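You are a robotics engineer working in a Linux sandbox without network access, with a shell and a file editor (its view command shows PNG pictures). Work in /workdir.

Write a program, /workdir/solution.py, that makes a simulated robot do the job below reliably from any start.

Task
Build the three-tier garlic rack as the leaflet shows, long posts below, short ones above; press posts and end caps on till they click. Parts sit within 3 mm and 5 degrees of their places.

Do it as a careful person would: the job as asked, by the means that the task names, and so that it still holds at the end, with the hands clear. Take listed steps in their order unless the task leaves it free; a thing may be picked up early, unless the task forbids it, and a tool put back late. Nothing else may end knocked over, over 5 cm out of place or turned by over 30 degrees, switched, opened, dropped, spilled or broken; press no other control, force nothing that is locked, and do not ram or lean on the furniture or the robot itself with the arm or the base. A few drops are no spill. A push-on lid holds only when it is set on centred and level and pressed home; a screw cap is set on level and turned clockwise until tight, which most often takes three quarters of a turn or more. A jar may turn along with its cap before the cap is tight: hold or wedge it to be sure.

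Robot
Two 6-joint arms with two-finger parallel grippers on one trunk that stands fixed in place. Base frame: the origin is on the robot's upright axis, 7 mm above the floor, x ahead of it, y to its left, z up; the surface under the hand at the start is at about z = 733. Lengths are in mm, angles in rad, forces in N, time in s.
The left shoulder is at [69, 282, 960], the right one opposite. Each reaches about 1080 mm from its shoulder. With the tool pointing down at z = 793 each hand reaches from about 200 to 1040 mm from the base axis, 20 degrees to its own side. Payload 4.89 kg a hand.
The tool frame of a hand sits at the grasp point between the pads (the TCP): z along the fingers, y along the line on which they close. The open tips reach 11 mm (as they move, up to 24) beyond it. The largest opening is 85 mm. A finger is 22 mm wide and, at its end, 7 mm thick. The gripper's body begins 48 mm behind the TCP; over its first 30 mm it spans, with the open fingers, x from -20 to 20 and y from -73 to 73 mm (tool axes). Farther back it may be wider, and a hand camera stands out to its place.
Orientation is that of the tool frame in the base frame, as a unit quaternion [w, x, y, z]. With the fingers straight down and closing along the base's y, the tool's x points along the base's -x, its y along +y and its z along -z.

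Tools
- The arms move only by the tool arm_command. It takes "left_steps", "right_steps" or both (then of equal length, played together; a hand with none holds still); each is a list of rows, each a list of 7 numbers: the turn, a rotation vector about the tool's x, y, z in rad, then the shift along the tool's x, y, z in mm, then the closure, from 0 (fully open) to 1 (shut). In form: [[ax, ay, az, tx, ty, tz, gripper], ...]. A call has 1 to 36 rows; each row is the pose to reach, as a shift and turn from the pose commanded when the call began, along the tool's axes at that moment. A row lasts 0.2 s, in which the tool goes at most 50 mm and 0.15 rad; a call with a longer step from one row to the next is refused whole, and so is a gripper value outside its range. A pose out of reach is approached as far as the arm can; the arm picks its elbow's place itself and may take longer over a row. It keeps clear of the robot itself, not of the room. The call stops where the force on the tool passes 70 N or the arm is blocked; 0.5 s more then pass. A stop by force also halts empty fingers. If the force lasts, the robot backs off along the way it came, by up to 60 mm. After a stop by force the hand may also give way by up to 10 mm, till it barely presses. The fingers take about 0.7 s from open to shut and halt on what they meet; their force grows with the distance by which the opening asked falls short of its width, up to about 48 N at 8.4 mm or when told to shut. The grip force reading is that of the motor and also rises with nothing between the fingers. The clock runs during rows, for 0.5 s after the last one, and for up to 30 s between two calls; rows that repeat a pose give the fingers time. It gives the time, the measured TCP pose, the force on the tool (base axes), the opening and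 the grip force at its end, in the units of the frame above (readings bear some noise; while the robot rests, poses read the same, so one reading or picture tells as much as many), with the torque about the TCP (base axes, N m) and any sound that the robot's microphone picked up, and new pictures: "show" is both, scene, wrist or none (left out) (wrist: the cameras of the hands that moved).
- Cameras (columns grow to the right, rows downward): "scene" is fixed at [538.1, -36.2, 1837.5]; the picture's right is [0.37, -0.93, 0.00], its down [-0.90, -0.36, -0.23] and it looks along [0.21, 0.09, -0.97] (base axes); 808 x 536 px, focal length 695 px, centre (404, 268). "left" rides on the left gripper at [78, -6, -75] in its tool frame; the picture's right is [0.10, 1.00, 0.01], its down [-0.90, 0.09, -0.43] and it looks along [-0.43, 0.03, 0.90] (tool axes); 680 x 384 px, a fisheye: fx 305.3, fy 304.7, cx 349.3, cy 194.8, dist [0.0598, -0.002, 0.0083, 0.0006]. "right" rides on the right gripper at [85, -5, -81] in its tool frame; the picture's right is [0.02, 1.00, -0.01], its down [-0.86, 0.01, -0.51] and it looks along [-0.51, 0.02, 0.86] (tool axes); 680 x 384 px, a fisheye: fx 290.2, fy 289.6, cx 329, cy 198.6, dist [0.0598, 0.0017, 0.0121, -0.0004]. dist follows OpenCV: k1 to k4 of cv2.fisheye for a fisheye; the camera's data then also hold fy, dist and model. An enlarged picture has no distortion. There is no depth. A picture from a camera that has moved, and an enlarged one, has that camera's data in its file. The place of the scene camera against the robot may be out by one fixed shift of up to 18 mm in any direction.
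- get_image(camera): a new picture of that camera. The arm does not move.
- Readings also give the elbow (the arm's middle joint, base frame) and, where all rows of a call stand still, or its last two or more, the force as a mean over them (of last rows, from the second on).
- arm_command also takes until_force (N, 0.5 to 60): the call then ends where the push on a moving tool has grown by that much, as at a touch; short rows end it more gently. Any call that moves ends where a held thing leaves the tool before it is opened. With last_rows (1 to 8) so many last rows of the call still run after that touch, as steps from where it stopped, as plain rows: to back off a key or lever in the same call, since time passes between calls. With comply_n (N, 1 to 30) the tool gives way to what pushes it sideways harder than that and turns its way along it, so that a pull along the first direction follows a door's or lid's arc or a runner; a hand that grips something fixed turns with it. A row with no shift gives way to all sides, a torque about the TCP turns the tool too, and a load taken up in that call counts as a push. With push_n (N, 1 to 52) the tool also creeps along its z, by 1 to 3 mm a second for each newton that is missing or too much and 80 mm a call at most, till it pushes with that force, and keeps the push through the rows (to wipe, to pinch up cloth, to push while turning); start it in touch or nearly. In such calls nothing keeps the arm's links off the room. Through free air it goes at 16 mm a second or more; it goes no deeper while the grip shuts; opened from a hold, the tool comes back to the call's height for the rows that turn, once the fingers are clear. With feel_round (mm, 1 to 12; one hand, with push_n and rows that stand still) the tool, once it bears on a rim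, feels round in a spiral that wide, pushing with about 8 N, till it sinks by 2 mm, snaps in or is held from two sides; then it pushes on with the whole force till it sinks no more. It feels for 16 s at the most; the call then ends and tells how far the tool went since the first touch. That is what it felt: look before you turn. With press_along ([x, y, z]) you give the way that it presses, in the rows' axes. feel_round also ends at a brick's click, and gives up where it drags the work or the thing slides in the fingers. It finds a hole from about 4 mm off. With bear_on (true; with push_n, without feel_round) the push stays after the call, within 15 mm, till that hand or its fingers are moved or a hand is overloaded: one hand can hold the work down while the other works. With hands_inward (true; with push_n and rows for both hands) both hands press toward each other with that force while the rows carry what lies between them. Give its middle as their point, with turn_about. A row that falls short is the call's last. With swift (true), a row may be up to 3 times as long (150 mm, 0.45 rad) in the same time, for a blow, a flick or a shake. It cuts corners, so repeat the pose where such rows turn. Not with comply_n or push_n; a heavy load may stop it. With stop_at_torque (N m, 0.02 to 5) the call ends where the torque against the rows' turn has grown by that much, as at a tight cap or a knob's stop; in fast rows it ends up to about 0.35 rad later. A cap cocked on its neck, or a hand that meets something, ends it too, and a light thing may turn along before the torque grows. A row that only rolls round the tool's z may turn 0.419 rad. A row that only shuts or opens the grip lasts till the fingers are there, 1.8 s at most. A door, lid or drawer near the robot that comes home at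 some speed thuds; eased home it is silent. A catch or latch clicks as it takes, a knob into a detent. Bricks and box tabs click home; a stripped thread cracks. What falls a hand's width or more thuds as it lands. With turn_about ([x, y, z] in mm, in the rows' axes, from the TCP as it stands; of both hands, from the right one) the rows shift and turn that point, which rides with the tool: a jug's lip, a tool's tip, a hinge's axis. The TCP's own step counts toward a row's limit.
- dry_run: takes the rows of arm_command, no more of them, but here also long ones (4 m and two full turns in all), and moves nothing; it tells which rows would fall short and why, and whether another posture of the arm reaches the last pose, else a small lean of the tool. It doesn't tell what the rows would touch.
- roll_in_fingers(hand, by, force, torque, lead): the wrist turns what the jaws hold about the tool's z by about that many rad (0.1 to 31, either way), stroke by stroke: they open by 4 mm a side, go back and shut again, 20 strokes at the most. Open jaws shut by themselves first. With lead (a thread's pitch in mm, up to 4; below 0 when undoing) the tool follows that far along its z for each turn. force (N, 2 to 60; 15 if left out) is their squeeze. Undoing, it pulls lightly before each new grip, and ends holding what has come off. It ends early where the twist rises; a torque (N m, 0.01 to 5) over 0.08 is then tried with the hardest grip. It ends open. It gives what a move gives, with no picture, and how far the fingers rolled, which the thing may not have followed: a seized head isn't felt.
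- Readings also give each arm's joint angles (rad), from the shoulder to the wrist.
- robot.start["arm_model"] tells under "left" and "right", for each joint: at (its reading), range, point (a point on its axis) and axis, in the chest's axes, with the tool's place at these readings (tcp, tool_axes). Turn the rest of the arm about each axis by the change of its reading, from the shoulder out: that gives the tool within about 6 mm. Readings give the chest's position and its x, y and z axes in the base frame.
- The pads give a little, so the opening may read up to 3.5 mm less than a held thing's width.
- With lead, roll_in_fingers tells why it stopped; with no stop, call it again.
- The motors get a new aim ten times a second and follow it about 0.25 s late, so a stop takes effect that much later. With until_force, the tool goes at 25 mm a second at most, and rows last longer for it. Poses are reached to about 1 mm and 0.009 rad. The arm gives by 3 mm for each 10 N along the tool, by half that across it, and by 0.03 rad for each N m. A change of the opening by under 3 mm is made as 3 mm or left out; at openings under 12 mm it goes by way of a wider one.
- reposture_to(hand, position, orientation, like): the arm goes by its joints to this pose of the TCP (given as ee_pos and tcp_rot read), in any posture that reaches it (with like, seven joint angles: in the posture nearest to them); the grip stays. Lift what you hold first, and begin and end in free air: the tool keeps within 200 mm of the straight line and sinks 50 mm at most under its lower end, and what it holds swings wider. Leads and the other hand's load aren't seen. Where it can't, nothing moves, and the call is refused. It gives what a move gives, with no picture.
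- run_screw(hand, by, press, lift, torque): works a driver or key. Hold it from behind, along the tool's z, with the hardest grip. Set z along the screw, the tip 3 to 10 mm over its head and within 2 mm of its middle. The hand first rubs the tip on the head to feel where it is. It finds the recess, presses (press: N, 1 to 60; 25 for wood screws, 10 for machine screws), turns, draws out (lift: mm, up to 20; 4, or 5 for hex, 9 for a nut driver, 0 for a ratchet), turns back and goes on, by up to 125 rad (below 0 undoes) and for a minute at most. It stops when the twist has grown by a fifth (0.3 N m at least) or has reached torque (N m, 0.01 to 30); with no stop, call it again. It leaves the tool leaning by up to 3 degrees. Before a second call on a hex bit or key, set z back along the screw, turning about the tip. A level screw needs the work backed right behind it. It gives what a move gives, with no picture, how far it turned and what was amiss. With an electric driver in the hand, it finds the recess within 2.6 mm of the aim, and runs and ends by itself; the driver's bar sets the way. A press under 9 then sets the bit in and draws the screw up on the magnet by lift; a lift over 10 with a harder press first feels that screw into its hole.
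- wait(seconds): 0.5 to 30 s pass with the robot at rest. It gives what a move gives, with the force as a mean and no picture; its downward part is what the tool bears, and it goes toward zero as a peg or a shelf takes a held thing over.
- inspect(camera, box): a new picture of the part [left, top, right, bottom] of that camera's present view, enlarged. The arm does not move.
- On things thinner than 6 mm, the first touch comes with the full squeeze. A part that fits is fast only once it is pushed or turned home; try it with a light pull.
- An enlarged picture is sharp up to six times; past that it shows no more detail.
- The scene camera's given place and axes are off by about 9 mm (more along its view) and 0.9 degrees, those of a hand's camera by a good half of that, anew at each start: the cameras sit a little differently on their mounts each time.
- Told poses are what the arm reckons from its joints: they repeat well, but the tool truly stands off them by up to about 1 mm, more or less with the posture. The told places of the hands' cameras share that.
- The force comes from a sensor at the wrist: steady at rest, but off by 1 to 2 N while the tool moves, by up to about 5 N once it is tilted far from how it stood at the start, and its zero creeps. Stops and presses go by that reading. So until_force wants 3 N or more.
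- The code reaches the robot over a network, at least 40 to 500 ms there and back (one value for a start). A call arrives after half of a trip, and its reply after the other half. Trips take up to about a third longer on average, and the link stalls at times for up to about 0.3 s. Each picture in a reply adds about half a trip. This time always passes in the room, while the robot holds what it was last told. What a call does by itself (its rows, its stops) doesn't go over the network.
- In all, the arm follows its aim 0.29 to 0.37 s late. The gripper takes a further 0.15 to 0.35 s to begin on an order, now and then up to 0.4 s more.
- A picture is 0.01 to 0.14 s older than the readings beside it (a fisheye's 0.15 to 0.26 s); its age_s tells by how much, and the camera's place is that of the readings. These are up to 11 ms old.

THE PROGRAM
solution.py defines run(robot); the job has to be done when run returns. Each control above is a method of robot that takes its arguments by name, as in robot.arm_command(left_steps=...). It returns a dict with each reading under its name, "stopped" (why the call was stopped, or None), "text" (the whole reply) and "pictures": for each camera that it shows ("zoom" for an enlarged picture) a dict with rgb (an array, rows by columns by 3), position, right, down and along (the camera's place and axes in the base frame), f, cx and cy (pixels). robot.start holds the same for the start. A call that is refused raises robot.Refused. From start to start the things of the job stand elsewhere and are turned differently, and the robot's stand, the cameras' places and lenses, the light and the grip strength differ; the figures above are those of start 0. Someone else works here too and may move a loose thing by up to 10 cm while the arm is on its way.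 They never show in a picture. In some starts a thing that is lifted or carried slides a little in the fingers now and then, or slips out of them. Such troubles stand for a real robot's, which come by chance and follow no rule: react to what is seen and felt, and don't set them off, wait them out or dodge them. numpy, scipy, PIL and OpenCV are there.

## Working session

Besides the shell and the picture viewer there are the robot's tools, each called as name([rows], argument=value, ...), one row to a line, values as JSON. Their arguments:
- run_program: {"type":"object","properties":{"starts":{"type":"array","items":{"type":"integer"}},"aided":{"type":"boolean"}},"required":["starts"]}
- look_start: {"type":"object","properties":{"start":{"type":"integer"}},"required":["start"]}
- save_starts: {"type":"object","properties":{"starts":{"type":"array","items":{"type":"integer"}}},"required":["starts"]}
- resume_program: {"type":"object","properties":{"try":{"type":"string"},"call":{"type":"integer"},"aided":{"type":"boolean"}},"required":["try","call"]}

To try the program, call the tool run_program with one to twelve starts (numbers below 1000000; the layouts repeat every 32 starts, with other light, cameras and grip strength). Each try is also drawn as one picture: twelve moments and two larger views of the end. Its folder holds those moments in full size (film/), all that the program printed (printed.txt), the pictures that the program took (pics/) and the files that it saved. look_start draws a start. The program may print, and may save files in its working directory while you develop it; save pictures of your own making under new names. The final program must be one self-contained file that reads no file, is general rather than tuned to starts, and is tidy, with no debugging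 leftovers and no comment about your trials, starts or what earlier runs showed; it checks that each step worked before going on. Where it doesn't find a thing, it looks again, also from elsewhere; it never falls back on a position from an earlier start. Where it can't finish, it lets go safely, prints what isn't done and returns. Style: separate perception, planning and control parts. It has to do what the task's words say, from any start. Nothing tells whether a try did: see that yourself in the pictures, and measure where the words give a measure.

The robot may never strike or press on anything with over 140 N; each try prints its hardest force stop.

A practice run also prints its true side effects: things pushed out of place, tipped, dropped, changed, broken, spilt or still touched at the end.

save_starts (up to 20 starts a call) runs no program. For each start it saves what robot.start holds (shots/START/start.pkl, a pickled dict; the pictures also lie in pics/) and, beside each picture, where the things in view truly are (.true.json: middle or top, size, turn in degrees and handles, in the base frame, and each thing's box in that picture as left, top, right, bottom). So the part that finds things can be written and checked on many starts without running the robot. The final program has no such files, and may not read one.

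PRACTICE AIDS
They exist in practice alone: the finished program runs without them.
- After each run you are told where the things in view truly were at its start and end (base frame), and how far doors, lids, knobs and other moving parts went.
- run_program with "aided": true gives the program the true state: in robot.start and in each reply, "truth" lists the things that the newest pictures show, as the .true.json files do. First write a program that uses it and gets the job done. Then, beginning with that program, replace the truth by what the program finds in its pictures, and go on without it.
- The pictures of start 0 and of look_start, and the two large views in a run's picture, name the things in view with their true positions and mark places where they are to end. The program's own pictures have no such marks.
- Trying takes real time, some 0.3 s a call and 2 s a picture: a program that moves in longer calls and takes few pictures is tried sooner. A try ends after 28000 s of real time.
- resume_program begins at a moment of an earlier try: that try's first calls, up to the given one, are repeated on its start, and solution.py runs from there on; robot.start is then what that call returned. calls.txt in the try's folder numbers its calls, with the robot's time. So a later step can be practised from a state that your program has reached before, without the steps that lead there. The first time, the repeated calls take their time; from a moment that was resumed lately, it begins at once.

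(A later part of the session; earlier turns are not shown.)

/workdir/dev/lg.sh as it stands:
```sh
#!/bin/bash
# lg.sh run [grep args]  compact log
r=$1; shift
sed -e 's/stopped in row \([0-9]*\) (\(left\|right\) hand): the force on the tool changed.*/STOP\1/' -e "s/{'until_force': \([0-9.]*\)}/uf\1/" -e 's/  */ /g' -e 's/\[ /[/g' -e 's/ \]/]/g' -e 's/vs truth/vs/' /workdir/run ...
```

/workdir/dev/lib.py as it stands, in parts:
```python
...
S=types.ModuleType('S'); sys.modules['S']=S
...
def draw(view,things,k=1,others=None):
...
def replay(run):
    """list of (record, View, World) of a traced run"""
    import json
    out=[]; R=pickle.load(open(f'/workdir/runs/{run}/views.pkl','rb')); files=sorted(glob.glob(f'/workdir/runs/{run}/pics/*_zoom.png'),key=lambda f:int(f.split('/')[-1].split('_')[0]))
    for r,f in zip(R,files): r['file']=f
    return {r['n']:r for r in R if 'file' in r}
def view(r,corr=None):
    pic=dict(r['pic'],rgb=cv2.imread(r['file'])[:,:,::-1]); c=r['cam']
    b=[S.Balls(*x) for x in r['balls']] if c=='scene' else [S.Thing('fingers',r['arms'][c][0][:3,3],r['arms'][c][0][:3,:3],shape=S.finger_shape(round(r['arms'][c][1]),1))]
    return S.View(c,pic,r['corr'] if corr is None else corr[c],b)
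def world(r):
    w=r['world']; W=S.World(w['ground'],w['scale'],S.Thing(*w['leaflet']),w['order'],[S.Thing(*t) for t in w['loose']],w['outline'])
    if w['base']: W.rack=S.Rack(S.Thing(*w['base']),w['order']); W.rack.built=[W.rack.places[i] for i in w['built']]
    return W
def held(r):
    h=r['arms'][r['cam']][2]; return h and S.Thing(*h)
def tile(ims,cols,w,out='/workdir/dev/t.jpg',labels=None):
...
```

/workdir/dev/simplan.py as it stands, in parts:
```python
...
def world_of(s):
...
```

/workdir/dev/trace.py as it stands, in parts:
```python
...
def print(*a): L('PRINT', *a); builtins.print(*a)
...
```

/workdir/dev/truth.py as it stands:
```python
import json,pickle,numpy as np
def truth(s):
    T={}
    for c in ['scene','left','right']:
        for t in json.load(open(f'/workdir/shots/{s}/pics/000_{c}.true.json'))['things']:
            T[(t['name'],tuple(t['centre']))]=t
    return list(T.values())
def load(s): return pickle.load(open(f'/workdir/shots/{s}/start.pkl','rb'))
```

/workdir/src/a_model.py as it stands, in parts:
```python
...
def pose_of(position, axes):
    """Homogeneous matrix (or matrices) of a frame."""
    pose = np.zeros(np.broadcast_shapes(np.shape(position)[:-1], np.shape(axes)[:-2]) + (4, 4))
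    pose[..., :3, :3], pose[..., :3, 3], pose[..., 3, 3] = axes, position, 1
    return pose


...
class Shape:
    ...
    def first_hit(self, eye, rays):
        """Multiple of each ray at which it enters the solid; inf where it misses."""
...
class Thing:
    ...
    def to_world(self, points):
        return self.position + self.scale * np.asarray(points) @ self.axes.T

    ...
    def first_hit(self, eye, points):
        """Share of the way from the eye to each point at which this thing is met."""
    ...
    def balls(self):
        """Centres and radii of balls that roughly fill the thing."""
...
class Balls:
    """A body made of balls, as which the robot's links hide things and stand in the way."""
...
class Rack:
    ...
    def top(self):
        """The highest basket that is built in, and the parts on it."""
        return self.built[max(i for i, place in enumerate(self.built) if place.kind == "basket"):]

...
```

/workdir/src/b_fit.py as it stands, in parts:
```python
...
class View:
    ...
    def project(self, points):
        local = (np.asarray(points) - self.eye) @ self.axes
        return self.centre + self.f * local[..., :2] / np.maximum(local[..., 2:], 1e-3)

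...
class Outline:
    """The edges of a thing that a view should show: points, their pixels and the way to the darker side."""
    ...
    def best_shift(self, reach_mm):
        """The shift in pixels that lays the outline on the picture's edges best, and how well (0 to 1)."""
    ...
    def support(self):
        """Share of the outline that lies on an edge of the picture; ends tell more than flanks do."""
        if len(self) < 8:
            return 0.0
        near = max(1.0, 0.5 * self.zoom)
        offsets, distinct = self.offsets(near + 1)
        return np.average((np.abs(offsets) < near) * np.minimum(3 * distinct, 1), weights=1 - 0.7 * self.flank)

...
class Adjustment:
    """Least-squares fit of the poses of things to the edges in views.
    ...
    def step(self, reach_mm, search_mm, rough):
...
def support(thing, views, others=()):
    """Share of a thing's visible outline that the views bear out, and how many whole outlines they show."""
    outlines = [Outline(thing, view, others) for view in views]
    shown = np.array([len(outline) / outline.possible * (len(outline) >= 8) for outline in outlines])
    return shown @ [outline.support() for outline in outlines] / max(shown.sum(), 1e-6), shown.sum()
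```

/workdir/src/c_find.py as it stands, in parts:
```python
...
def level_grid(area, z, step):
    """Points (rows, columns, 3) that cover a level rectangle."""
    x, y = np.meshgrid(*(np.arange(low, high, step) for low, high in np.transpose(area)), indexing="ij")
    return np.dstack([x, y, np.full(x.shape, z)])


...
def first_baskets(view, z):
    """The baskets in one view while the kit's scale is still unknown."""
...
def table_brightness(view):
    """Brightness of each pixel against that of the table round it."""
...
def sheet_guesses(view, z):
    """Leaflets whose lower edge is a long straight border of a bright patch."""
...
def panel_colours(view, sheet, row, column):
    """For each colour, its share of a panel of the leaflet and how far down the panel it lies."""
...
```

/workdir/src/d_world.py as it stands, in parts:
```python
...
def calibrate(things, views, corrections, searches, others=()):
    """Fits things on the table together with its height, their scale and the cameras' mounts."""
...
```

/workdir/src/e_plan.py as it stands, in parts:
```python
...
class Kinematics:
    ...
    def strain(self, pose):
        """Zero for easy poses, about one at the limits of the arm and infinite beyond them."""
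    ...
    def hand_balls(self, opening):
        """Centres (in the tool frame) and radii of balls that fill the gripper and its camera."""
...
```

View /workdir/dev/t.jpg

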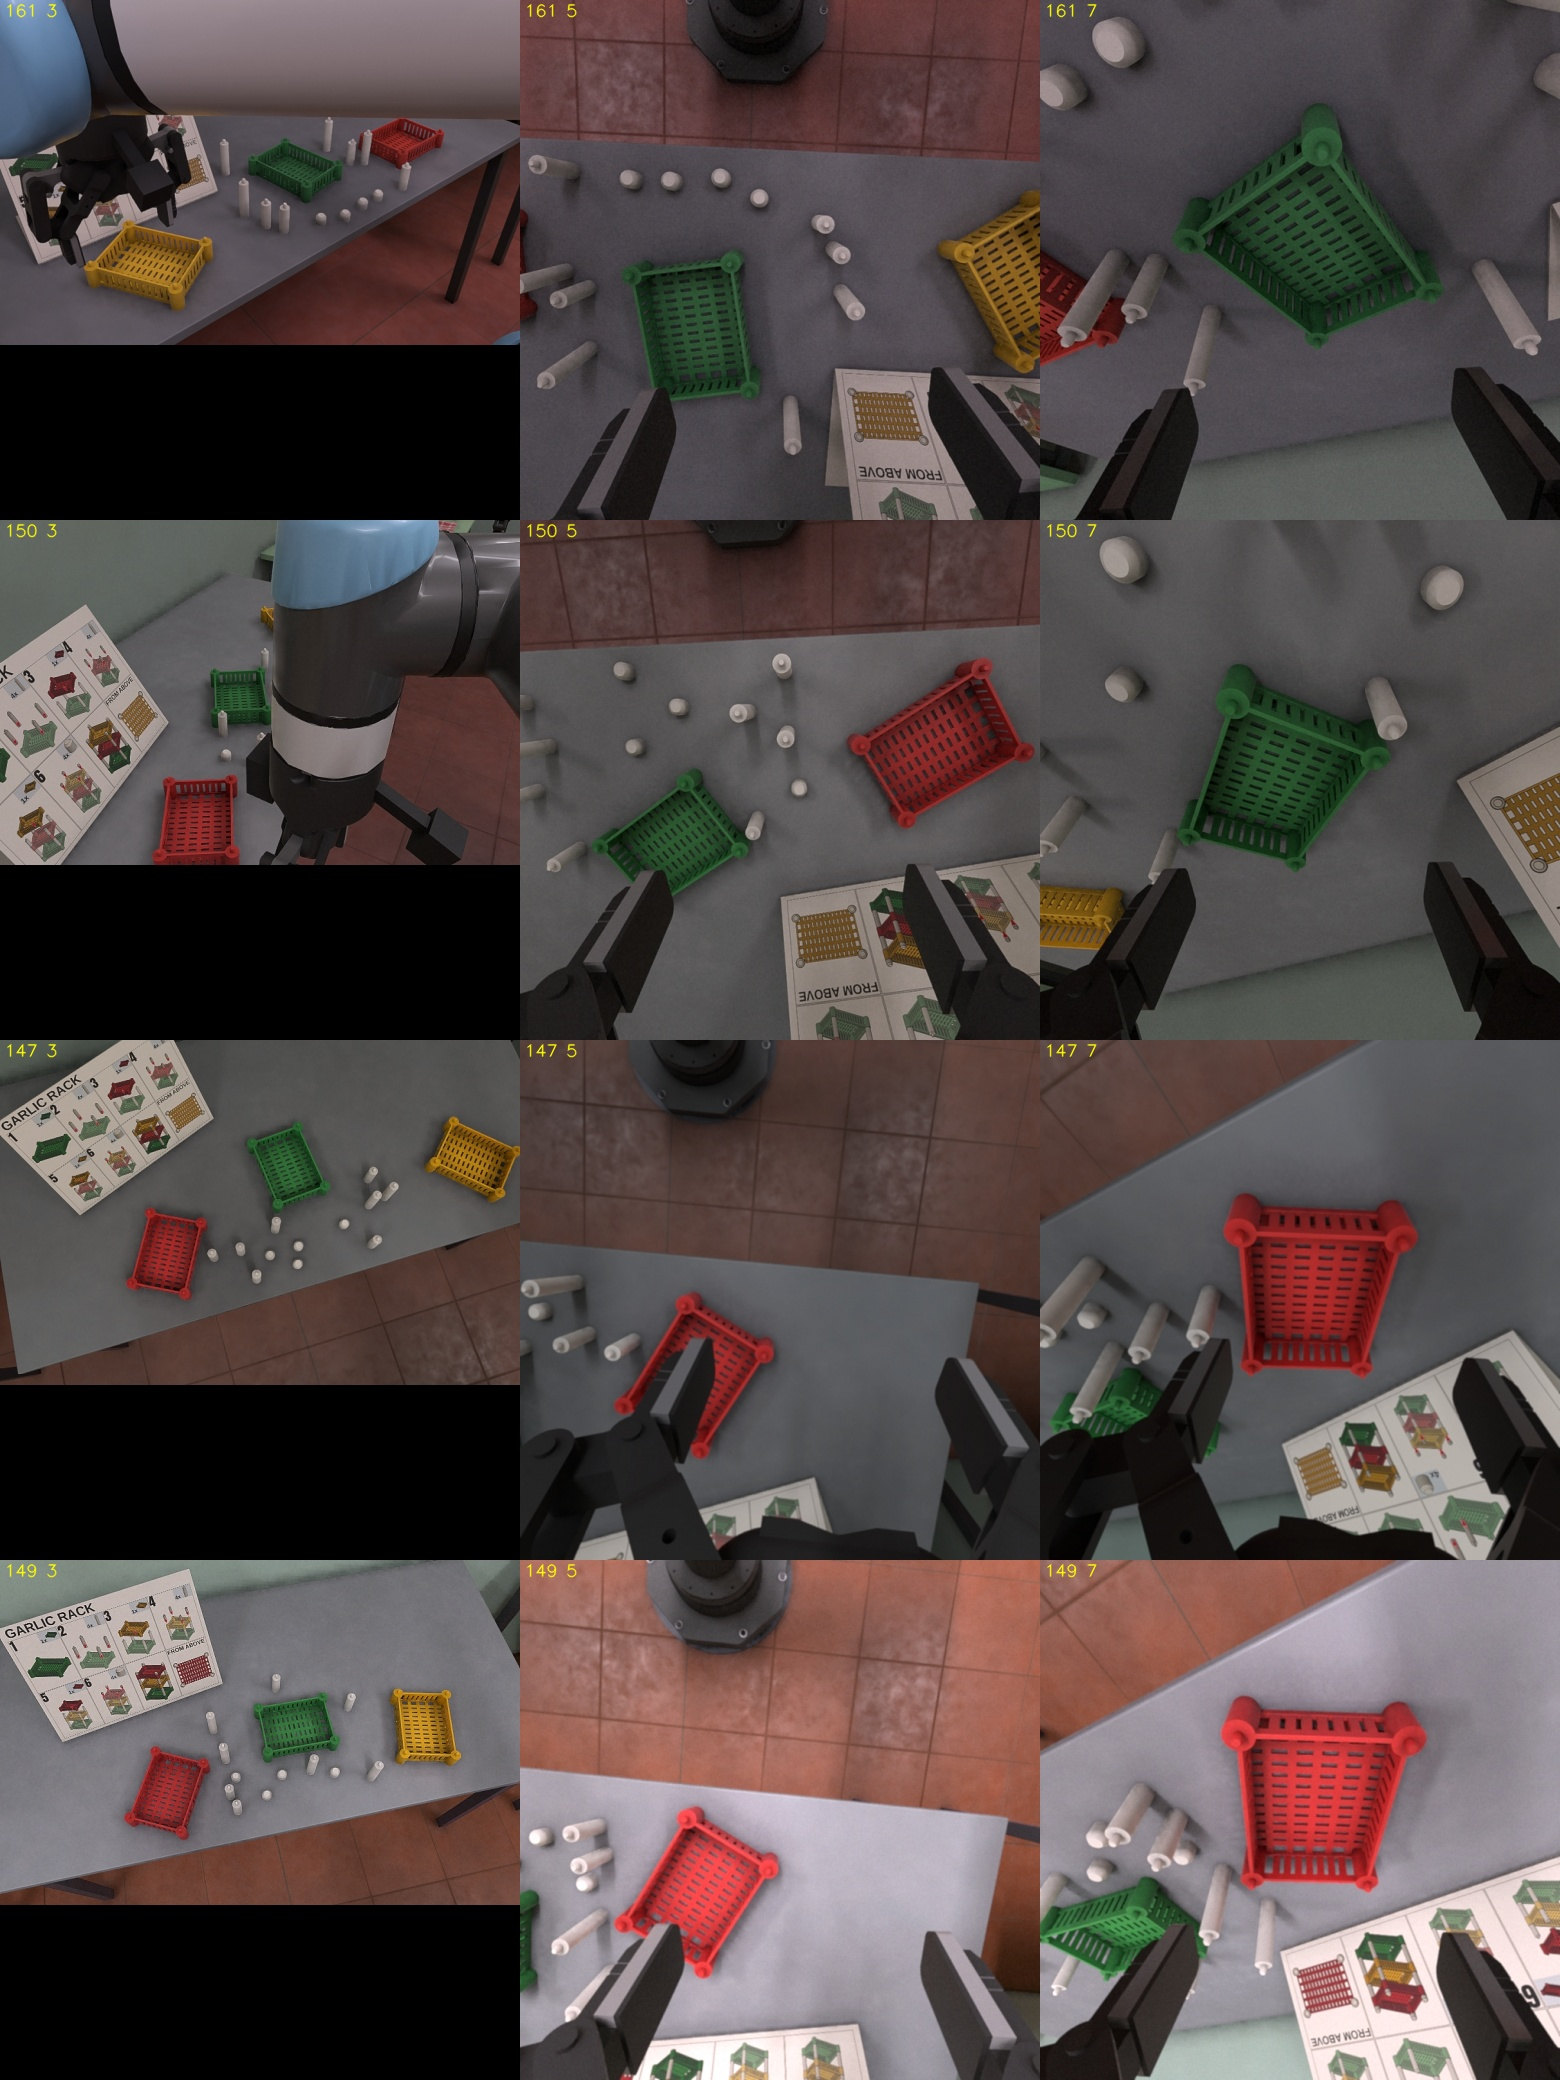

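```bash
cd /workdir/dev && cat > t8.py <<'EOF'
from lib import *
import os
rows={}
for f in glob.glob('/workdir/shots/*/start.pkl'):
    p=pickle.load(open(f,'rb'))['pictures']['scene']; rows[int(f.split('/')[-2])]=p
for f in glob.glob('/workdir/runs/01[0-7]*/views.pkl'):
    rows[int(f.split('/')[-2].split('start')[1])]=pickle.load(open(f,'rb'))[0]['pic']
print('; '.join('%d:%s'%(s,np.round(rows[s]['position']).astype(int).tolist()) for s in sorted(rows,key=lambda s:(s%32,s))))
EOF
python t8.py
```

```text
0:[538, -36, 1838]; 128:[530, -116, 1829]; 1:[432, 1034, 1714]; 33:[401, 1129, 1559]; 161:[130, 650, 1379]; 2:[518, -76, 1788]; 34:[518, 303, 1776]; 162:[667, -129, 1811]; 3:[314, 86, 2117]; 35:[584, 7, 1832]; 131:[548, 79, 1829]; 4:[657, -128, 1830]; 132:[931, -762, 1426]; 4004:[606, 131, 1822]; 5:[498, 41, 1819]; 133:[482, -145, 1810]; 6:[540, 236, 1884]; 134:[534, 316, 1867]; 7:[575, -36, 1866]; 135:[563, 272, 1820]; 8:[536, 145, 1872]; 136:[373, -120, 1960]; 9:[510, 212, 2141]; 137:[607, -244, 1843]; 1001:[608, -232, 1845]; 10:[552, 158, 1749]; 138:[684, 14, 1790]; 11:[672, 172, 1811]; 43:[701, 138, 1825]; 12:[464, 710, 1545]; 44:[424, 155, 1829]; 76:[420, 71, 1836]; 108:[458, 873, 1284]; 13:[513, -202, 1821]; 45:[489, 712, 1469]; 5005:[542, 112, 1839]; 14:[520, -2, 1725]; 15:[530, -76, 1804]; 143:[583, 69, 1823]; 16:[511, -389, 1816]; 48:[693, -225, 1886]; 144:[492, 52, 2186]; 17:[606, -216, 1846]; 145:[601, -4, 1848]; 18:[554, 137, 1806]; 50:[537, 170, 1793]; 2002:[563, -24, 1836]; 19:[612, -218, 1886]; 147:[590, 16, 1832]; 20:[598, 218, 1829]; 148:[535, -608, 1492]; 21:[456, -55, 2169]; 149:[446, -15, 1787]; 22:[511, 174, 1874]; 150:[403, 753, 1427]; 6006:[479, -67, 1888]; 23:[557, -87, 1783]; 151:[840, -864, 1369]; 24:[358, 144, 1789]; 25:[622, -152, 1891]; 153:[541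, 218, 1823]; 26:[433, -33, 1870]; 58:[556, 41, 1910]; 154:[526, 115, 1902]; 27:[696, 89, 1864]; 59:[663, 102, 1858]; 3003:[671, -1, 1854]; 28:[565, 88, 1818]; 156:[568, 82, 1820]; 29:[571, 676, 1624]; 61:[469, 178, 1830]; 157:[425, 74, 1825]; 30:[512, 312, 1783]; 62:[571, 82, 1832]; 31:[395, 698, 1406]; 159:[510, 166, 1790]
```

```bash
cd /workdir/dev && ../dev/lg.sh 017_start153 | grep -A12 "CARRY left red" | head -24 | cut -c1-150; cat > t7.py <<'EOF'
from lib import *
ims=[];lab=[]
R=replay('017_start153')
for n in (73,74):
    r=R[n]; v=view(r); w=world(r); h=held(r)
    ims.append(draw(v,w.rack.top()+[h],others=w.things+[h])); lab.append(n)
    print(r['arms']['left'][0], [S.support(t,[v],w.things+[h]) for t in w.rack.top()])
R=replay('017_start161')
for n in sorted(R):
    if n in range(28,40) or n in range(66,78): ims.append(cv2.imread(R[n]['file'])); lab.append(n)
tile(ims[:9],3,460,labels=lab)
EOF
python t7.py
```

```text
[66 184] CARRY left red basket [843. 289. 777.] -> [851. -116. 883.] seat lean 20/20 camz -0.3 cost 0.1
[69 195] refit red basket True d [0.4 0.5 -0.] tilt [-0. -0. 0.] gap 0.7 sup [0.99 0.94] vs [-0.1 0.6 1.] tilt 0
[70 202] cmd l uf6.0 [866.9, 347.7, 785.0] F [1.0, -0.2, 1.7] w 26.1 
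[73 210] held red basket d [0.5 -0.1 -0.5] tilt [1. -3. -0.] sup [0.92 0.3] vs [0.6 0.3 0.8] tilt 0
[74 210] rack False d [0. 0. 0.] rot [0. 0. 0.] sup [0. 0.] vs [-0. 0.4 0.9] tilt 0
[74 210] PRINT Looking again: the rack isn't where it was.
[76 221] cmd l uf6.0 [865.6, 347.7, 785.2] F [0.4, 0.2, 2.6] w 3.9 STOP10
[94 279] rack True d [-0.2 0. 0.4] rot [0. -1. 1.] sup [0.91 5.13] vs [-0.2 0.4 1.3] tilt 0
[94 279] stock 3s 7 missing {} new [('red basket', array([841., 288., 777.]), array([0., -0., 1.]))]
[94 279] CARRY left red basket [841. 288. 777.] -> [851. -116. 884.] seat lean 20/20 camz 0.3 cost 0.2
[99 300] refit red basket True d [0.1 0.2 -0.] tilt [-0. -0. -0.] gap 0.3 sup [0.98 0.67] vs [-0. 0.3 1.] tilt 0
[100 306] cmd l uf6.0 [817.2, 229.7, 784.6] F [-0.3, 0.6, 0.0] w 26.1 
[103 316] held red basket d [-0.5 0.2 -0.2] tilt [3. -3. -0.] sup [0.94 0.3] vs [0.1 0.7 0.8] tilt 1
[104 316] rack True d [0.4 0. 0.2] rot [0. -0. -0.] sup [0.95 0.44] vs [0.2 0.5 1.6] tilt 0
[104 316] aim [811.15 -67.19 918.82] w 3.9
[106 323] cmd l uf6.0 [811.2, -67.3, 918.9] F [0.1, 1.0, 0.9] w 4.5 STOP6
[109 327] refit red basket True d [0.1 0.2 -0.] tilt [1. 0. -0.] gap 0.6 sup [1. 0.6] vs [-0.6 0.7 0.] tilt 0
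[109 327] CARRY right short post [739. -313. 786.] -> [958. -113. 928.] seat lean 30/30 camz -0.5 cost 0.3
[113 342] refit short post True d [-0.3 -0.3 -0.] tilt [0. 0. 0.] gap 0.4 sup [1. 1.] vs [-1.1 0.6 0.5] tilt 0
[114 348] cmd r uf6.0 [736.7, -313.0, 802.7] F [1.3, 1.8, 0.0] w 37.5 
[117 355] held short post d [0.1 0.2 -0.3] tilt [-0. 3. -0.] sup [0.9 0.57] vs [-0.6 0.3 0.3] tilt 1
[118 355] rack True d [0.3 -0.1 0.1] rot [0. 1. 4.] sup [1. 0.35] vs [-0.5 0.4 0.1] tilt 0
[[  -0.747   -0.606    0.273  766.7  ]
 [  -0.57     0.795    0.207 -144.   ]
 [  -0.343   -0.001   -0.939  950.2  ]
 [   0.       0.       0.       1.   ]] [(np.float64(0.0), np.float64(0.0)), (np.float64(0.0), np.float64(0.0)), (np.float64(0.0), np.float64(0.0)), (np.float64(0.0), np.float64(0.0)), (np.float64(0.48872180451127817), np.float64(0.2692307692307692))]
[[  -0.747   -0.606    0.273  766.7  ]
 [  -0.57     0.795    0.207 -144.   ]
 [  -0.343   -0.001   -0.939  950.2  ]
 [   0.       0.       0.       1.   ]] [(np.float64(0.0), np.float64(0.0)), (np.float64(0.0), np.float64(0.0)), (np.float64(0.0), np.float64(0.0)), (np.float64(0.0), np.float64(0.0)), (np.float64(0.4554794520547945), np.float64(0.3076923076923077))]
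```

View /workdir/dev/t.jpg

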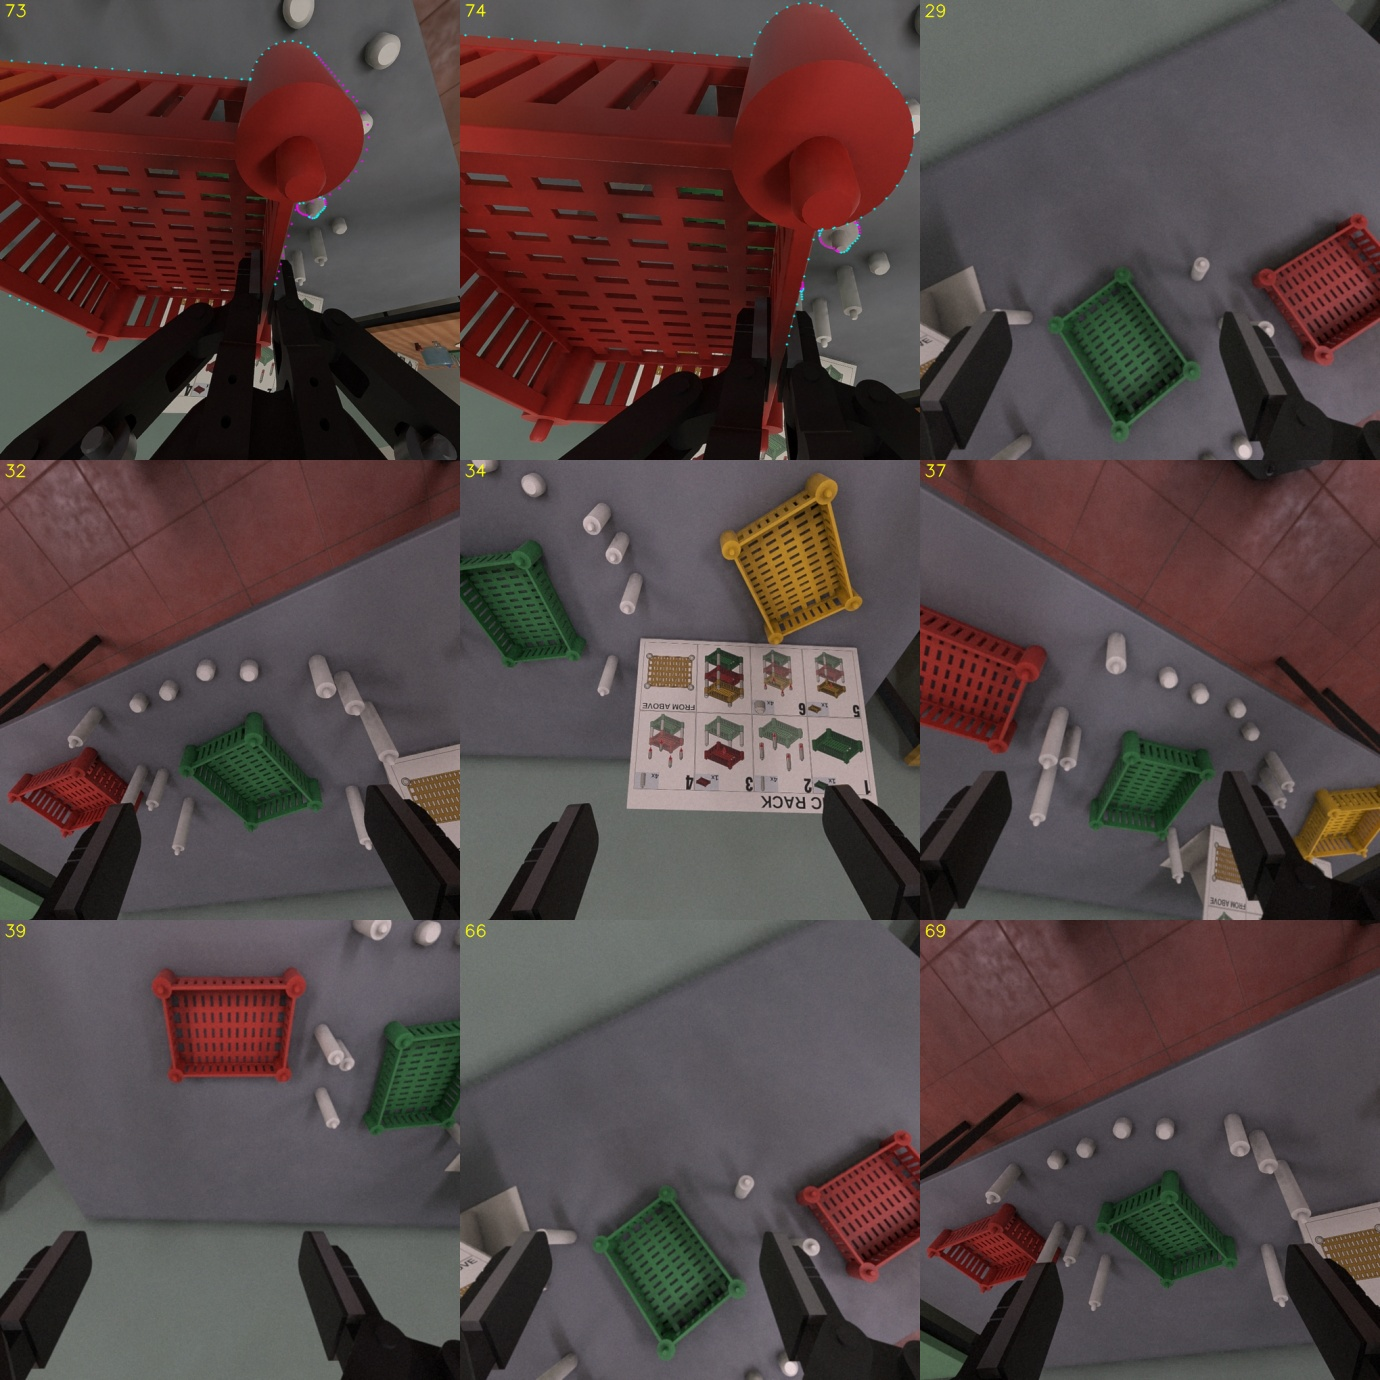

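```bash
cd /workdir/dev && cat > t7.py <<'EOF'
from lib import *
ims=[];lab=[]
for run,n,z,corr_n in (('017_start161',34,750,39),('017_start161',3,750,39),('017_start150',3,745,38),('017_start150',33,745,38)):
    R=replay(run); r=R[n]; c=[R[m]['corr'] for m in sorted(R) if R[m]['cam']==r['cam']][-1]; v=view(r,{r['cam']:c})
    tb=S.table_brightness(v); ims.append(cv2.cvtColor(np.uint8(np.clip((tb-.7)*255,0,255)),cv2.COLOR_GRAY2BGR)); lab.append(n)
    im=draw(v,[])
    for sheet in S.sheet_guesses(v,z):
        S.Adjustment([sheet],[v],S.ON_TABLE).run(12); a=S.Adjustment([sheet],[v],S.ANY_SIZE)
        for x in (25,12,6,3): a.step(x,0,False)
        f,t=S.panel_colours(v,sheet,1,2),S.panel_colours(v,sheet,1,3); o=S.Outline(sheet,v)
        print(run,n,sheet.position.round(),round(sheet.scale,3),{k:np.round(x,2).tolist() for k,x in f.items()},{k:round(x[0],2) for k,x in t.items()},len(o) and o.best_shift(15)[1])
        cv2.polylines(im,[np.int32(v.project(sheet.to_world(sheet.shape.lines[:,0])))],1,(255,255,0))
    ims.append(im); lab.append(n)
tile(ims,4,400,labels=lab)
EOF
python t7.py | sed 's/np.float64//g'
```

```text
017_start161 34 [1460.  687.  750.] 1.232 {'green': [0.0, 0.97], 'yellow': [0.0, 0.0], 'red': [0.0, 0.57]} {'green': (0.0), 'yellow': (0.0), 'red': (0.0)} 0.08965218
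017_start161 34 [1643.  783.  750.] 1.237 {'green': [0.0, 0.0], 'yellow': [0.0, 0.0], 'red': [0.0, 0.0]} {'green': (0.0), 'yellow': (0.0), 'red': (0.0)} 0.23411407
017_start161 34 [879. 355. 750.] 0.947 {'green': [0.07, 0.79], 'yellow': [0.16, 0.3], 'red': [0.13, 0.54]} {'green': (0.0), 'yellow': (0.3), 'red': (0.0)} 0.9886208
017_start161 34 [879. 355. 750.] 0.947 {'green': [0.07, 0.79], 'yellow': [0.16, 0.3], 'red': [0.13, 0.54]} {'green': (0.0), 'yellow': (0.3), 'red': (0.0)} 0.98860323
017_start161 3 [1066.  542.  750.] 1.0 {'green': [0.01, 0.05], 'yellow': [0.0, 0.0], 'red': [0.01, 0.84]} {'green': (0.0), 'yellow': (0.08), 'red': (0.01)} 0.95633256
017_start161 3 [1107.  539.  750.] 1.0 {'green': [0.11, 0.13], 'yellow': [0.0, 0.0], 'red': [0.0, 0.83]} {'green': (0.0), 'yellow': (0.04), 'red': (0.0)} 1.0
017_start161 3 [1230.  495.  750.] 1.0 {'green': [0.0, 0.0], 'yellow': [0.01, 0.91], 'red': [0.12, 0.83]} {'green': (0.0), 'yellow': (0.0), 'red': (0.0)} 0
017_start161 3 [1042.  546.  750.] 1.0 {'green': [0.0, 0.0], 'yellow': [0.0, 0.0], 'red': [0.0, 0.0]} {'green': (0.0), 'yellow': (0.0), 'red': (0.0)} 0.4326345
017_start161 3 [1067.   64.  750.] 1.0 {'green': [0.0, 0.0], 'yellow': [0.08, 0.35], 'red': [0.0, 0.0]} {'green': (0.0), 'yellow': (0.07), 'red': (0.0)} 1.0
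017_start161 3 [1054.   70.  750.] 1.0 {'green': [0.0, 0.0], 'yellow': [0.08, 0.28], 'red': [0.0, 0.24]} {'green': (0.0), 'yellow': (0.07), 'red': (0.0)} 1.0
017_start161 3 [1790.  -66.  750.] 1.0 {'green': [0.0, 0.0], 'yellow': [0.0, 0.0], 'red': [0.0, 0.0]} {'green': (0.0), 'yellow': (0.0), 'red': (0.0)} 0
017_start161 3 [1848.  -84.  750.] 1.0 {'green': [0.0, 0.0], 'yellow': [0.0, 0.0], 'red': [0.0, 0.0]} {'green': (0.0), 'yellow': (0.0), 'red': (0.0)} 0
017_start161 3 [1503. -179.  750.] 1.0 {'green': [0.0, 0.0], 'yellow': [0.0, 0.0], 'red': [0.0, 0.0]} {'green': (0.0), 'yellow': (0.0), 'red': (0.0)} 0
017_start161 3 [1576.  -98.  750.] 1.0 {'green': [0.0, 0.0], 'yellow': [0.0, 0.0], 'red': [0.0, 0.0]} {'green': (0.0), 'yellow': (0.0), 'red': (0.0)} 0
017_start161 3 [1357. -454.  750.] 1.0 {'green': [0.0, 0.0], 'yellow': [0.0, 0.0], 'red': [0.0, 0.0]} {'green': (0.0), 'yellow': (0.0), 'red': (0.0)} 0
017_start161 3 [1431. -264.  750.] 1.0 {'green': [0.0, 0.0], 'yellow': [0.0, 0.0], 'red': [0.0, 0.0]} {'green': (0.0), 'yellow': (0.0), 'red': (0.0)} 0
017_start161 3 [3071.   74.  750.] 1.0 {'green': [0.0, 0.0], 'yellow': [0.0, 0.0], 'red': [0.0, 0.0]} {'green': (0.0), 'yellow': (0.0), 'red': (0.0)} 0
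017_start161 3 [3018.   86.  750.] 1.0 {'green': [0.0, 0.0], 'yellow': [0.0, 0.0], 'red': [0.0, 0.0]} {'green': (0.0), 'yellow': (0.0), 'red': (0.0)} 0
017_start161 3 [2598.  136.  750.] 1.0 {'green': [0.0, 0.0], 'yellow': [0.0, 0.0], 'red': [0.0, 0.0]} {'green': (0.0), 'yellow': (0.0), 'red': (0.0)} 0
017_start161 3 [2544.  137.  750.] 1.0 {'green': [0.0, 0.0], 'yellow': [0.0, 0.0], 'red': [0.0, 0.0]} {'green': (0.0), 'yellow': (0.0), 'red': (0.0)} 0
017_start161 3 [2797. -187.  750.] 1.0 {'green': [0.0, 0.0], 'yellow': [0.0, 0.0], 'red': [0.0, 0.0]} {'green': (0.0), 'yellow': (0.0), 'red': (0.0)} 0
017_start161 3 [2840. -198.  750.] 1.0 {'green': [0.0, 0.0], 'yellow': [0.0, 0.0], 'red': [0.0, 0.0]} {'green': (0.0), 'yellow': (0.0), 'red': (0.0)} 0
017_start150 3 [1388.  282.  745.] 1.0 {'green': [0.0, 0.0], 'yellow': [0.0, 0.0], 'red': [0.0, 0.0]} {'green': (0.01), 'yellow': (0.0), 'red': (0.0)} 0.006912787
017_start150 3 [1442.  251.  745.] 1.0 {'green': [0.0, 0.0], 'yellow': [0.0, 0.0], 'red': [0.0, 0.0]} {'green': (0.0), 'yellow': (0.0), 'red': (0.0)} 0.06454998
017_start150 3 [877. 561. 745.] 0.878 {'green': [0.0, 0.0], 'yellow': [0.0, 0.0], 'red': [0.0, 0.0]} {'green': (0.0), 'yellow': (0.0), 'red': (0.0)} 0.45252496
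017_start150 3 [1192.  403.  745.] 1.032 {'green': [0.0, 0.22], 'yellow': [0.0, 0.0], 'red': [0.0, 0.64]} {'green': (0.0), 'yellow': (0.14), 'red': (0.0)} 0.19103487
017_start150 3 [953. 337. 745.] 1.012 {'green': [0.09, 0.79], 'yellow': [0.17, 0.32], 'red': [0.14, 0.54]} {'green': (0.0), 'yellow': (0.34), 'red': (0.0)} 0.96117914
017_start150 3 [953. 338. 745.] 1.013 {'green': [0.09, 0.79], 'yellow': [0.16, 0.32], 'red': [0.13, 0.54]} {'green': (0.0), 'yellow': (0.34), 'red': (0.0)} 0.9605567
017_start150 33 [949. 345. 745.] 1.02 {'green': [0.1, 0.79], 'yellow': [0.16, 0.3], 'red': [0.13, 0.54]} {'green': (0.0), 'yellow': (0.32), 'red': (0.0)} 0.95811534
017_start150 33 [949. 345. 745.] 1.02 {'green': [0.09, 0.79], 'yellow': [0.16, 0.3], 'red': [0.13, 0.54]} {'green': (0.0), 'yellow': (0.32), 'red': (0.0)} 0.9577742
017_start150 33 [1524.  677.  745.] 0.705 {'green': [0.0, 0.0], 'yellow': [0.0, 0.0], 'red': [0.0, 0.0]} {'green': (0.0), 'yellow': (0.0), 'red': (0.0)} 0.22483315
017_start150 33 [1730.  721.  745.] 0.99 {'green': [0.0, 0.0], 'yellow': [0.0, 0.0], 'red': [0.0, 0.0]} {'green': (0.0), 'yellow': (0.0), 'red': (0.0)} 0.18686484
```

View /workdir/dev/t.jpg

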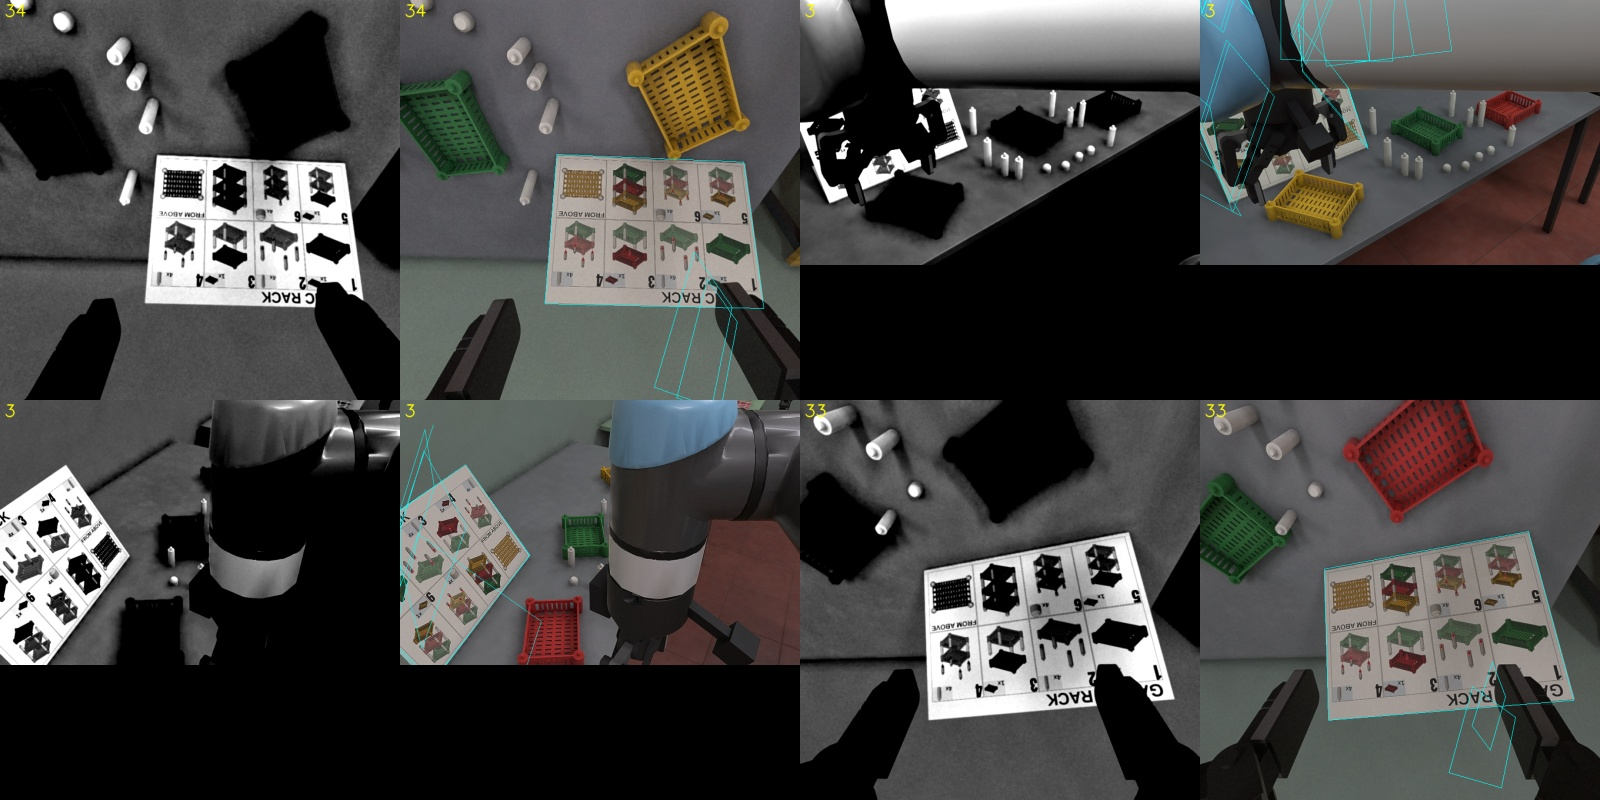

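```bash
cd /workdir/dev && cat > t7.py <<'EOF'
from lib import *
for run,ends in (('017_start161',(18,29,39)),('017_start150',(17,28))):
    R=replay(run); corr={c:np.zeros(6) for c in ('scene','left','right')}; V=[]; last=0
    for e in ends:
        V+=[view(R[n],corr) for n in sorted(R) if last<n<=e]; last=e
        B={}
        for i,v in enumerate(V):
            if len(B)<3:
                f=S.first_baskets(v,738.); print('  view',i,[(k,b.position[:2].round(),round(b.scale,2),np.round(S.support(b,[v]),2)) for k,b in f.items()]); B={**f,**B}
        B=list(B.values()); sc=np.median([b.scale for b in B])
        for b in B: b.scale=sc
        S.calibrate(B,V,corr,(55,5)); print(run,e,[(b.colour,b.position.round(),round(b.scale,3),np.round(S.support(b,V,B),2)) for b in B])
EOF
python t7.py | sed 's/np.float64//g; s/array//g'
```

```text
  view 0 [('green', ([815., -49.]), (1.04), ([0.99, 0.42])), ('yellow', ([752., 394.]), (1.04), ([1. , 0.8]))]
  view 1 [('green', ([816., -32.]), (1.05), ([0.99, 0.85])), ('yellow', ([750., 410.]), (1.04), ([1.  , 0.57]))]
  view 2 [('green', ([822., -36.]), (1.09), ([0.99, 1.  ]))]
  view 3 []
  view 4 [('green', ([817., -31.]), (1.03), ([0.95, 0.79])), ('red', ([ 732., -355.]), (1.03), ([0.99, 0.96]))]
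017_start161 18 [('green', ([805., -31., 750.]), (1.01), ([0.99, 5.87])), ('red', ([ 723., -348.,  750.]), (1.01), ([0.92, 2.23])), ('yellow', ([739., 396., 750.]), (1.01), ([0.97, 1.43]))]
  view 0 [('green', ([798., -70.]), (1.03), ([0.99, 0.19])), ('yellow', ([751., 391.]), (1.03), ([1.  , 0.75]))]
  view 1 [('green', ([809., -34.]), (1.04), ([0.99, 0.87])), ('yellow', ([741., 405.]), (1.04), ([1.  , 0.57]))]
  view 2 [('green', ([814., -35.]), (1.06), ([0.99, 1.  ]))]
  view 3 [('green', ([804., -31.]), (1.05), ([0.98, 1.  ]))]
  view 4 [('green', ([809., -27.]), (1.04), ([0.99, 0.86])), ('red', ([ 726., -353.]), (1.04), ([0.99, 1.  ]))]
017_start161 29 [('green', ([786., -56., 750.]), (1.011), ([0.37, 9.99])), ('red', ([ 724., -348.,  750.]), (1.011), ([0.94, 4.46])), ('yellow', ([739., 396., 750.]), (1.011), ([0.98, 2.6 ]))]
  view 0 [('green', ([798., -69.]), (1.03), ([0.99, 0.18])), ('yellow', ([750., 391.]), (1.03), ([1.  , 0.77]))]
  view 1 [('green', ([809., -34.]), (1.04), ([0.99, 0.87])), ('yellow', ([741., 404.]), (1.04), ([1.  , 0.57]))]
  view 2 [('green', ([813., -35.]), (1.06), ([0.99, 1.  ]))]
  view 3 [('green', ([804., -31.]), (1.05), ([0.98, 1.  ]))]
  view 4 [('green', ([809., -27.]), (1.04), ([0.99, 0.87])), ('red', ([ 726., -353.]), (1.04), ([0.99, 1.  ]))]
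017_start161 39 [('green', ([786., -56., 750.]), (1.01), ([ 0.35, 13.28])), ('red', ([ 724., -348.,  750.]), (1.01), ([0.94, 6.76])), ('yellow', ([739., 395., 750.]), (1.01), ([0.99, 3.85]))]
  view 0 [('green', ([909.,   1.]), (0.95), ([0.94, 0.74])), ('red', ([769., 350.]), (0.96), ([1.  , 0.74]))]
  view 1 [('green', ([897., -24.]), (0.97), ([0.92, 0.82])), ('red', ([757., 330.]), (0.97), ([0.95, 1.  ]))]
  view 2 [('green', ([898., -23.]), (0.97), ([0.96, 1.  ])), ('yellow', ([ 967., -448.]), (0.95), ([1.  , 0.18]))]
017_start150 17 [('green', ([897., -18., 746.]), (0.955), ([0.98, 6.25])), ('yellow', ([ 965., -441.,  746.]), (0.955), ([1. , 0.4])), ('red', ([760., 330., 746.]), (0.955), ([0.97, 1.92]))]
  view 0 [('green', ([903., -27.]), (0.96), ([1.  , 0.46])), ('red', ([764., 326.]), (0.97), ([1.  , 0.61]))]
  view 1 [('green', ([901., -21.]), (0.97), ([0.93, 0.81])), ('red', ([761., 334.]), (0.97), ([0.95, 1.  ]))]
  view 2 [('green', ([903., -22.]), (0.99), ([0.96, 1.  ])), ('yellow', ([1002., -453.]), (0.96), ([1.  , 0.15]))]
017_start150 28 [('green', ([897., -18., 746.]), (0.955), ([ 0.98, 10.26])), ('yellow', ([ 993., -438.,  746.]), (0.955), ([0.57, 1.86])), ('red', ([761., 331., 746.]), (0.955), ([0.95, 3.29]))]
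```

```bash
cd /workdir/dev && cat > t8.py <<'EOF'
from simplan import *
w,arms=world_of(0)
eyes=[[432,1034,1714],[401,1129,1559],[130,650,1379],[931,-762,1426],[464,710,1545],[458,873,1284],[489,712,1469],[535,-608,1492],[403,753,1427],[840,-864,1369],[571,676,1624],[395,698,1406],[518,303,1776],[511,-389,1816],[358,144,1789],[314,86,2117]]
pts=S.level_grid([[620,-620],[1150,640]],770,40).reshape(-1,3)
for e in np.array(eyes,float):
    k=arms['left' if e[1]>0 else 'right']; out=[]
    for d in [(x,y,z) for x in (0,-90,-180,-270) for y in (0,-150,-300,-380,180) for z in (0,-100)]:
        p=S.pose_of((S.PARK+d)*[1,np.sign(e[1]),1],S.DOWNWARD); c,r=k.balls(p,*k.hand_balls(85))
        if np.isfinite(k.strain(p)): out.append((round(np.isfinite(S.Balls(c,r+10).first_hit(e,pts)).mean(),2),d,round(float(k.strain(p)),1)))
    print(e,out[0][0],sorted(out,key=lambda o:o[0]+np.linalg.norm(o[1])/1e4)[:3])
EOF
python t8.py | sed 's/np.float64//g; s/array//g'
```

```text
[ 432. 1034. 1714.] 0.07 [((0.0), (-90, 0, 0), 0.0), ((0.0), (-90, 0, -100), 0.1), ((0.0), (-90, -150, 0), 0.0)]
[ 401. 1129. 1559.] 0.14 [((0.0), (-90, 0, 0), 0.0), ((0.0), (-90, 0, -100), 0.1), ((0.0), (-90, -150, 0), 0.0)]
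[ 130.  650. 1379.] 0.8 [((0.0), (-270, -300, 0), 0.0), ((0.0), (-270, -380, 0), 0.0), ((0.02), (-180, -380, 0), 0.0)]
[ 931. -762. 1426.] 0.0 [((0.0), (0, 0, 0), 0.0), ((0.0), (-90, 0, 0), 0.0), ((0.0), (0, 0, -100), 0.0)]
[ 464.  710. 1545.] 0.11 [((0.0), (-90, 0, 0), 0.0), ((0.0), (-90, 0, -100), 0.1), ((0.0), (-90, -150, 0), 0.0)]
[ 458.  873. 1284.] 0.1 [((0.0), (-90, 0, 0), 0.0), ((0.0), (-90, 0, -100), 0.1), ((0.0), (-90, -150, 0), 0.0)]
[ 489.  712. 1469.] 0.16 [((0.0), (-90, 0, 0), 0.0), ((0.0), (-90, 0, -100), 0.1), ((0.0), (-90, -150, 0), 0.0)]
[ 535. -608. 1492.] 0.0 [((0.0), (0, 0, 0), 0.0), ((0.0), (-90, 0, 0), 0.0), ((0.0), (0, 0, -100), 0.0)]
[ 403.  753. 1427.] 0.51 [((0.0), (-90, 0, -100), 0.1), ((0.0), (-180, 0, 0), 0.0), ((0.0), (-90, -150, -100), 0.2)]
[ 840. -864. 1369.] 0.0 [((0.0), (0, 0, 0), 0.0), ((0.0), (-90, 0, 0), 0.0), ((0.0), (0, 0, -100), 0.0)]
[ 571.  676. 1624.] 0.0 [((0.0), (0, 0, 0), 0.0), ((0.0), (-90, 0, 0), 0.0), ((0.0), (0, 0, -100), 0.0)]
[ 395.  698. 1406.] 0.65 [((0.0), (-90, 0, -100), 0.1), ((0.0), (-180, 0, 0), 0.0), ((0.0), (-90, -150, -100), 0.2)]
[ 518.  303. 1776.] 0.0 [((0.0), (0, 0, 0), 0.0), ((0.0), (-90, 0, 0), 0.0), ((0.0), (0, 0, -100), 0.0)]
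[ 511. -389. 1816.] 0.0 [((0.0), (0, 0, 0), 0.0), ((0.0), (-90, 0, 0), 0.0), ((0.0), (0, 0, -100), 0.0)]
[ 358.  144. 1789.] 0.0 [((0.0), (0, 0, 0), 0.0), ((0.0), (-90, 0, 0), 0.0), ((0.0), (0, 0, -100), 0.0)]
[ 314.   86. 2117.] 0.0 [((0.0), (0, 0, 0), 0.0), ((0.0), (-90, 0, 0), 0.0), ((0.0), (0, 0, -100), 0.0)]
```

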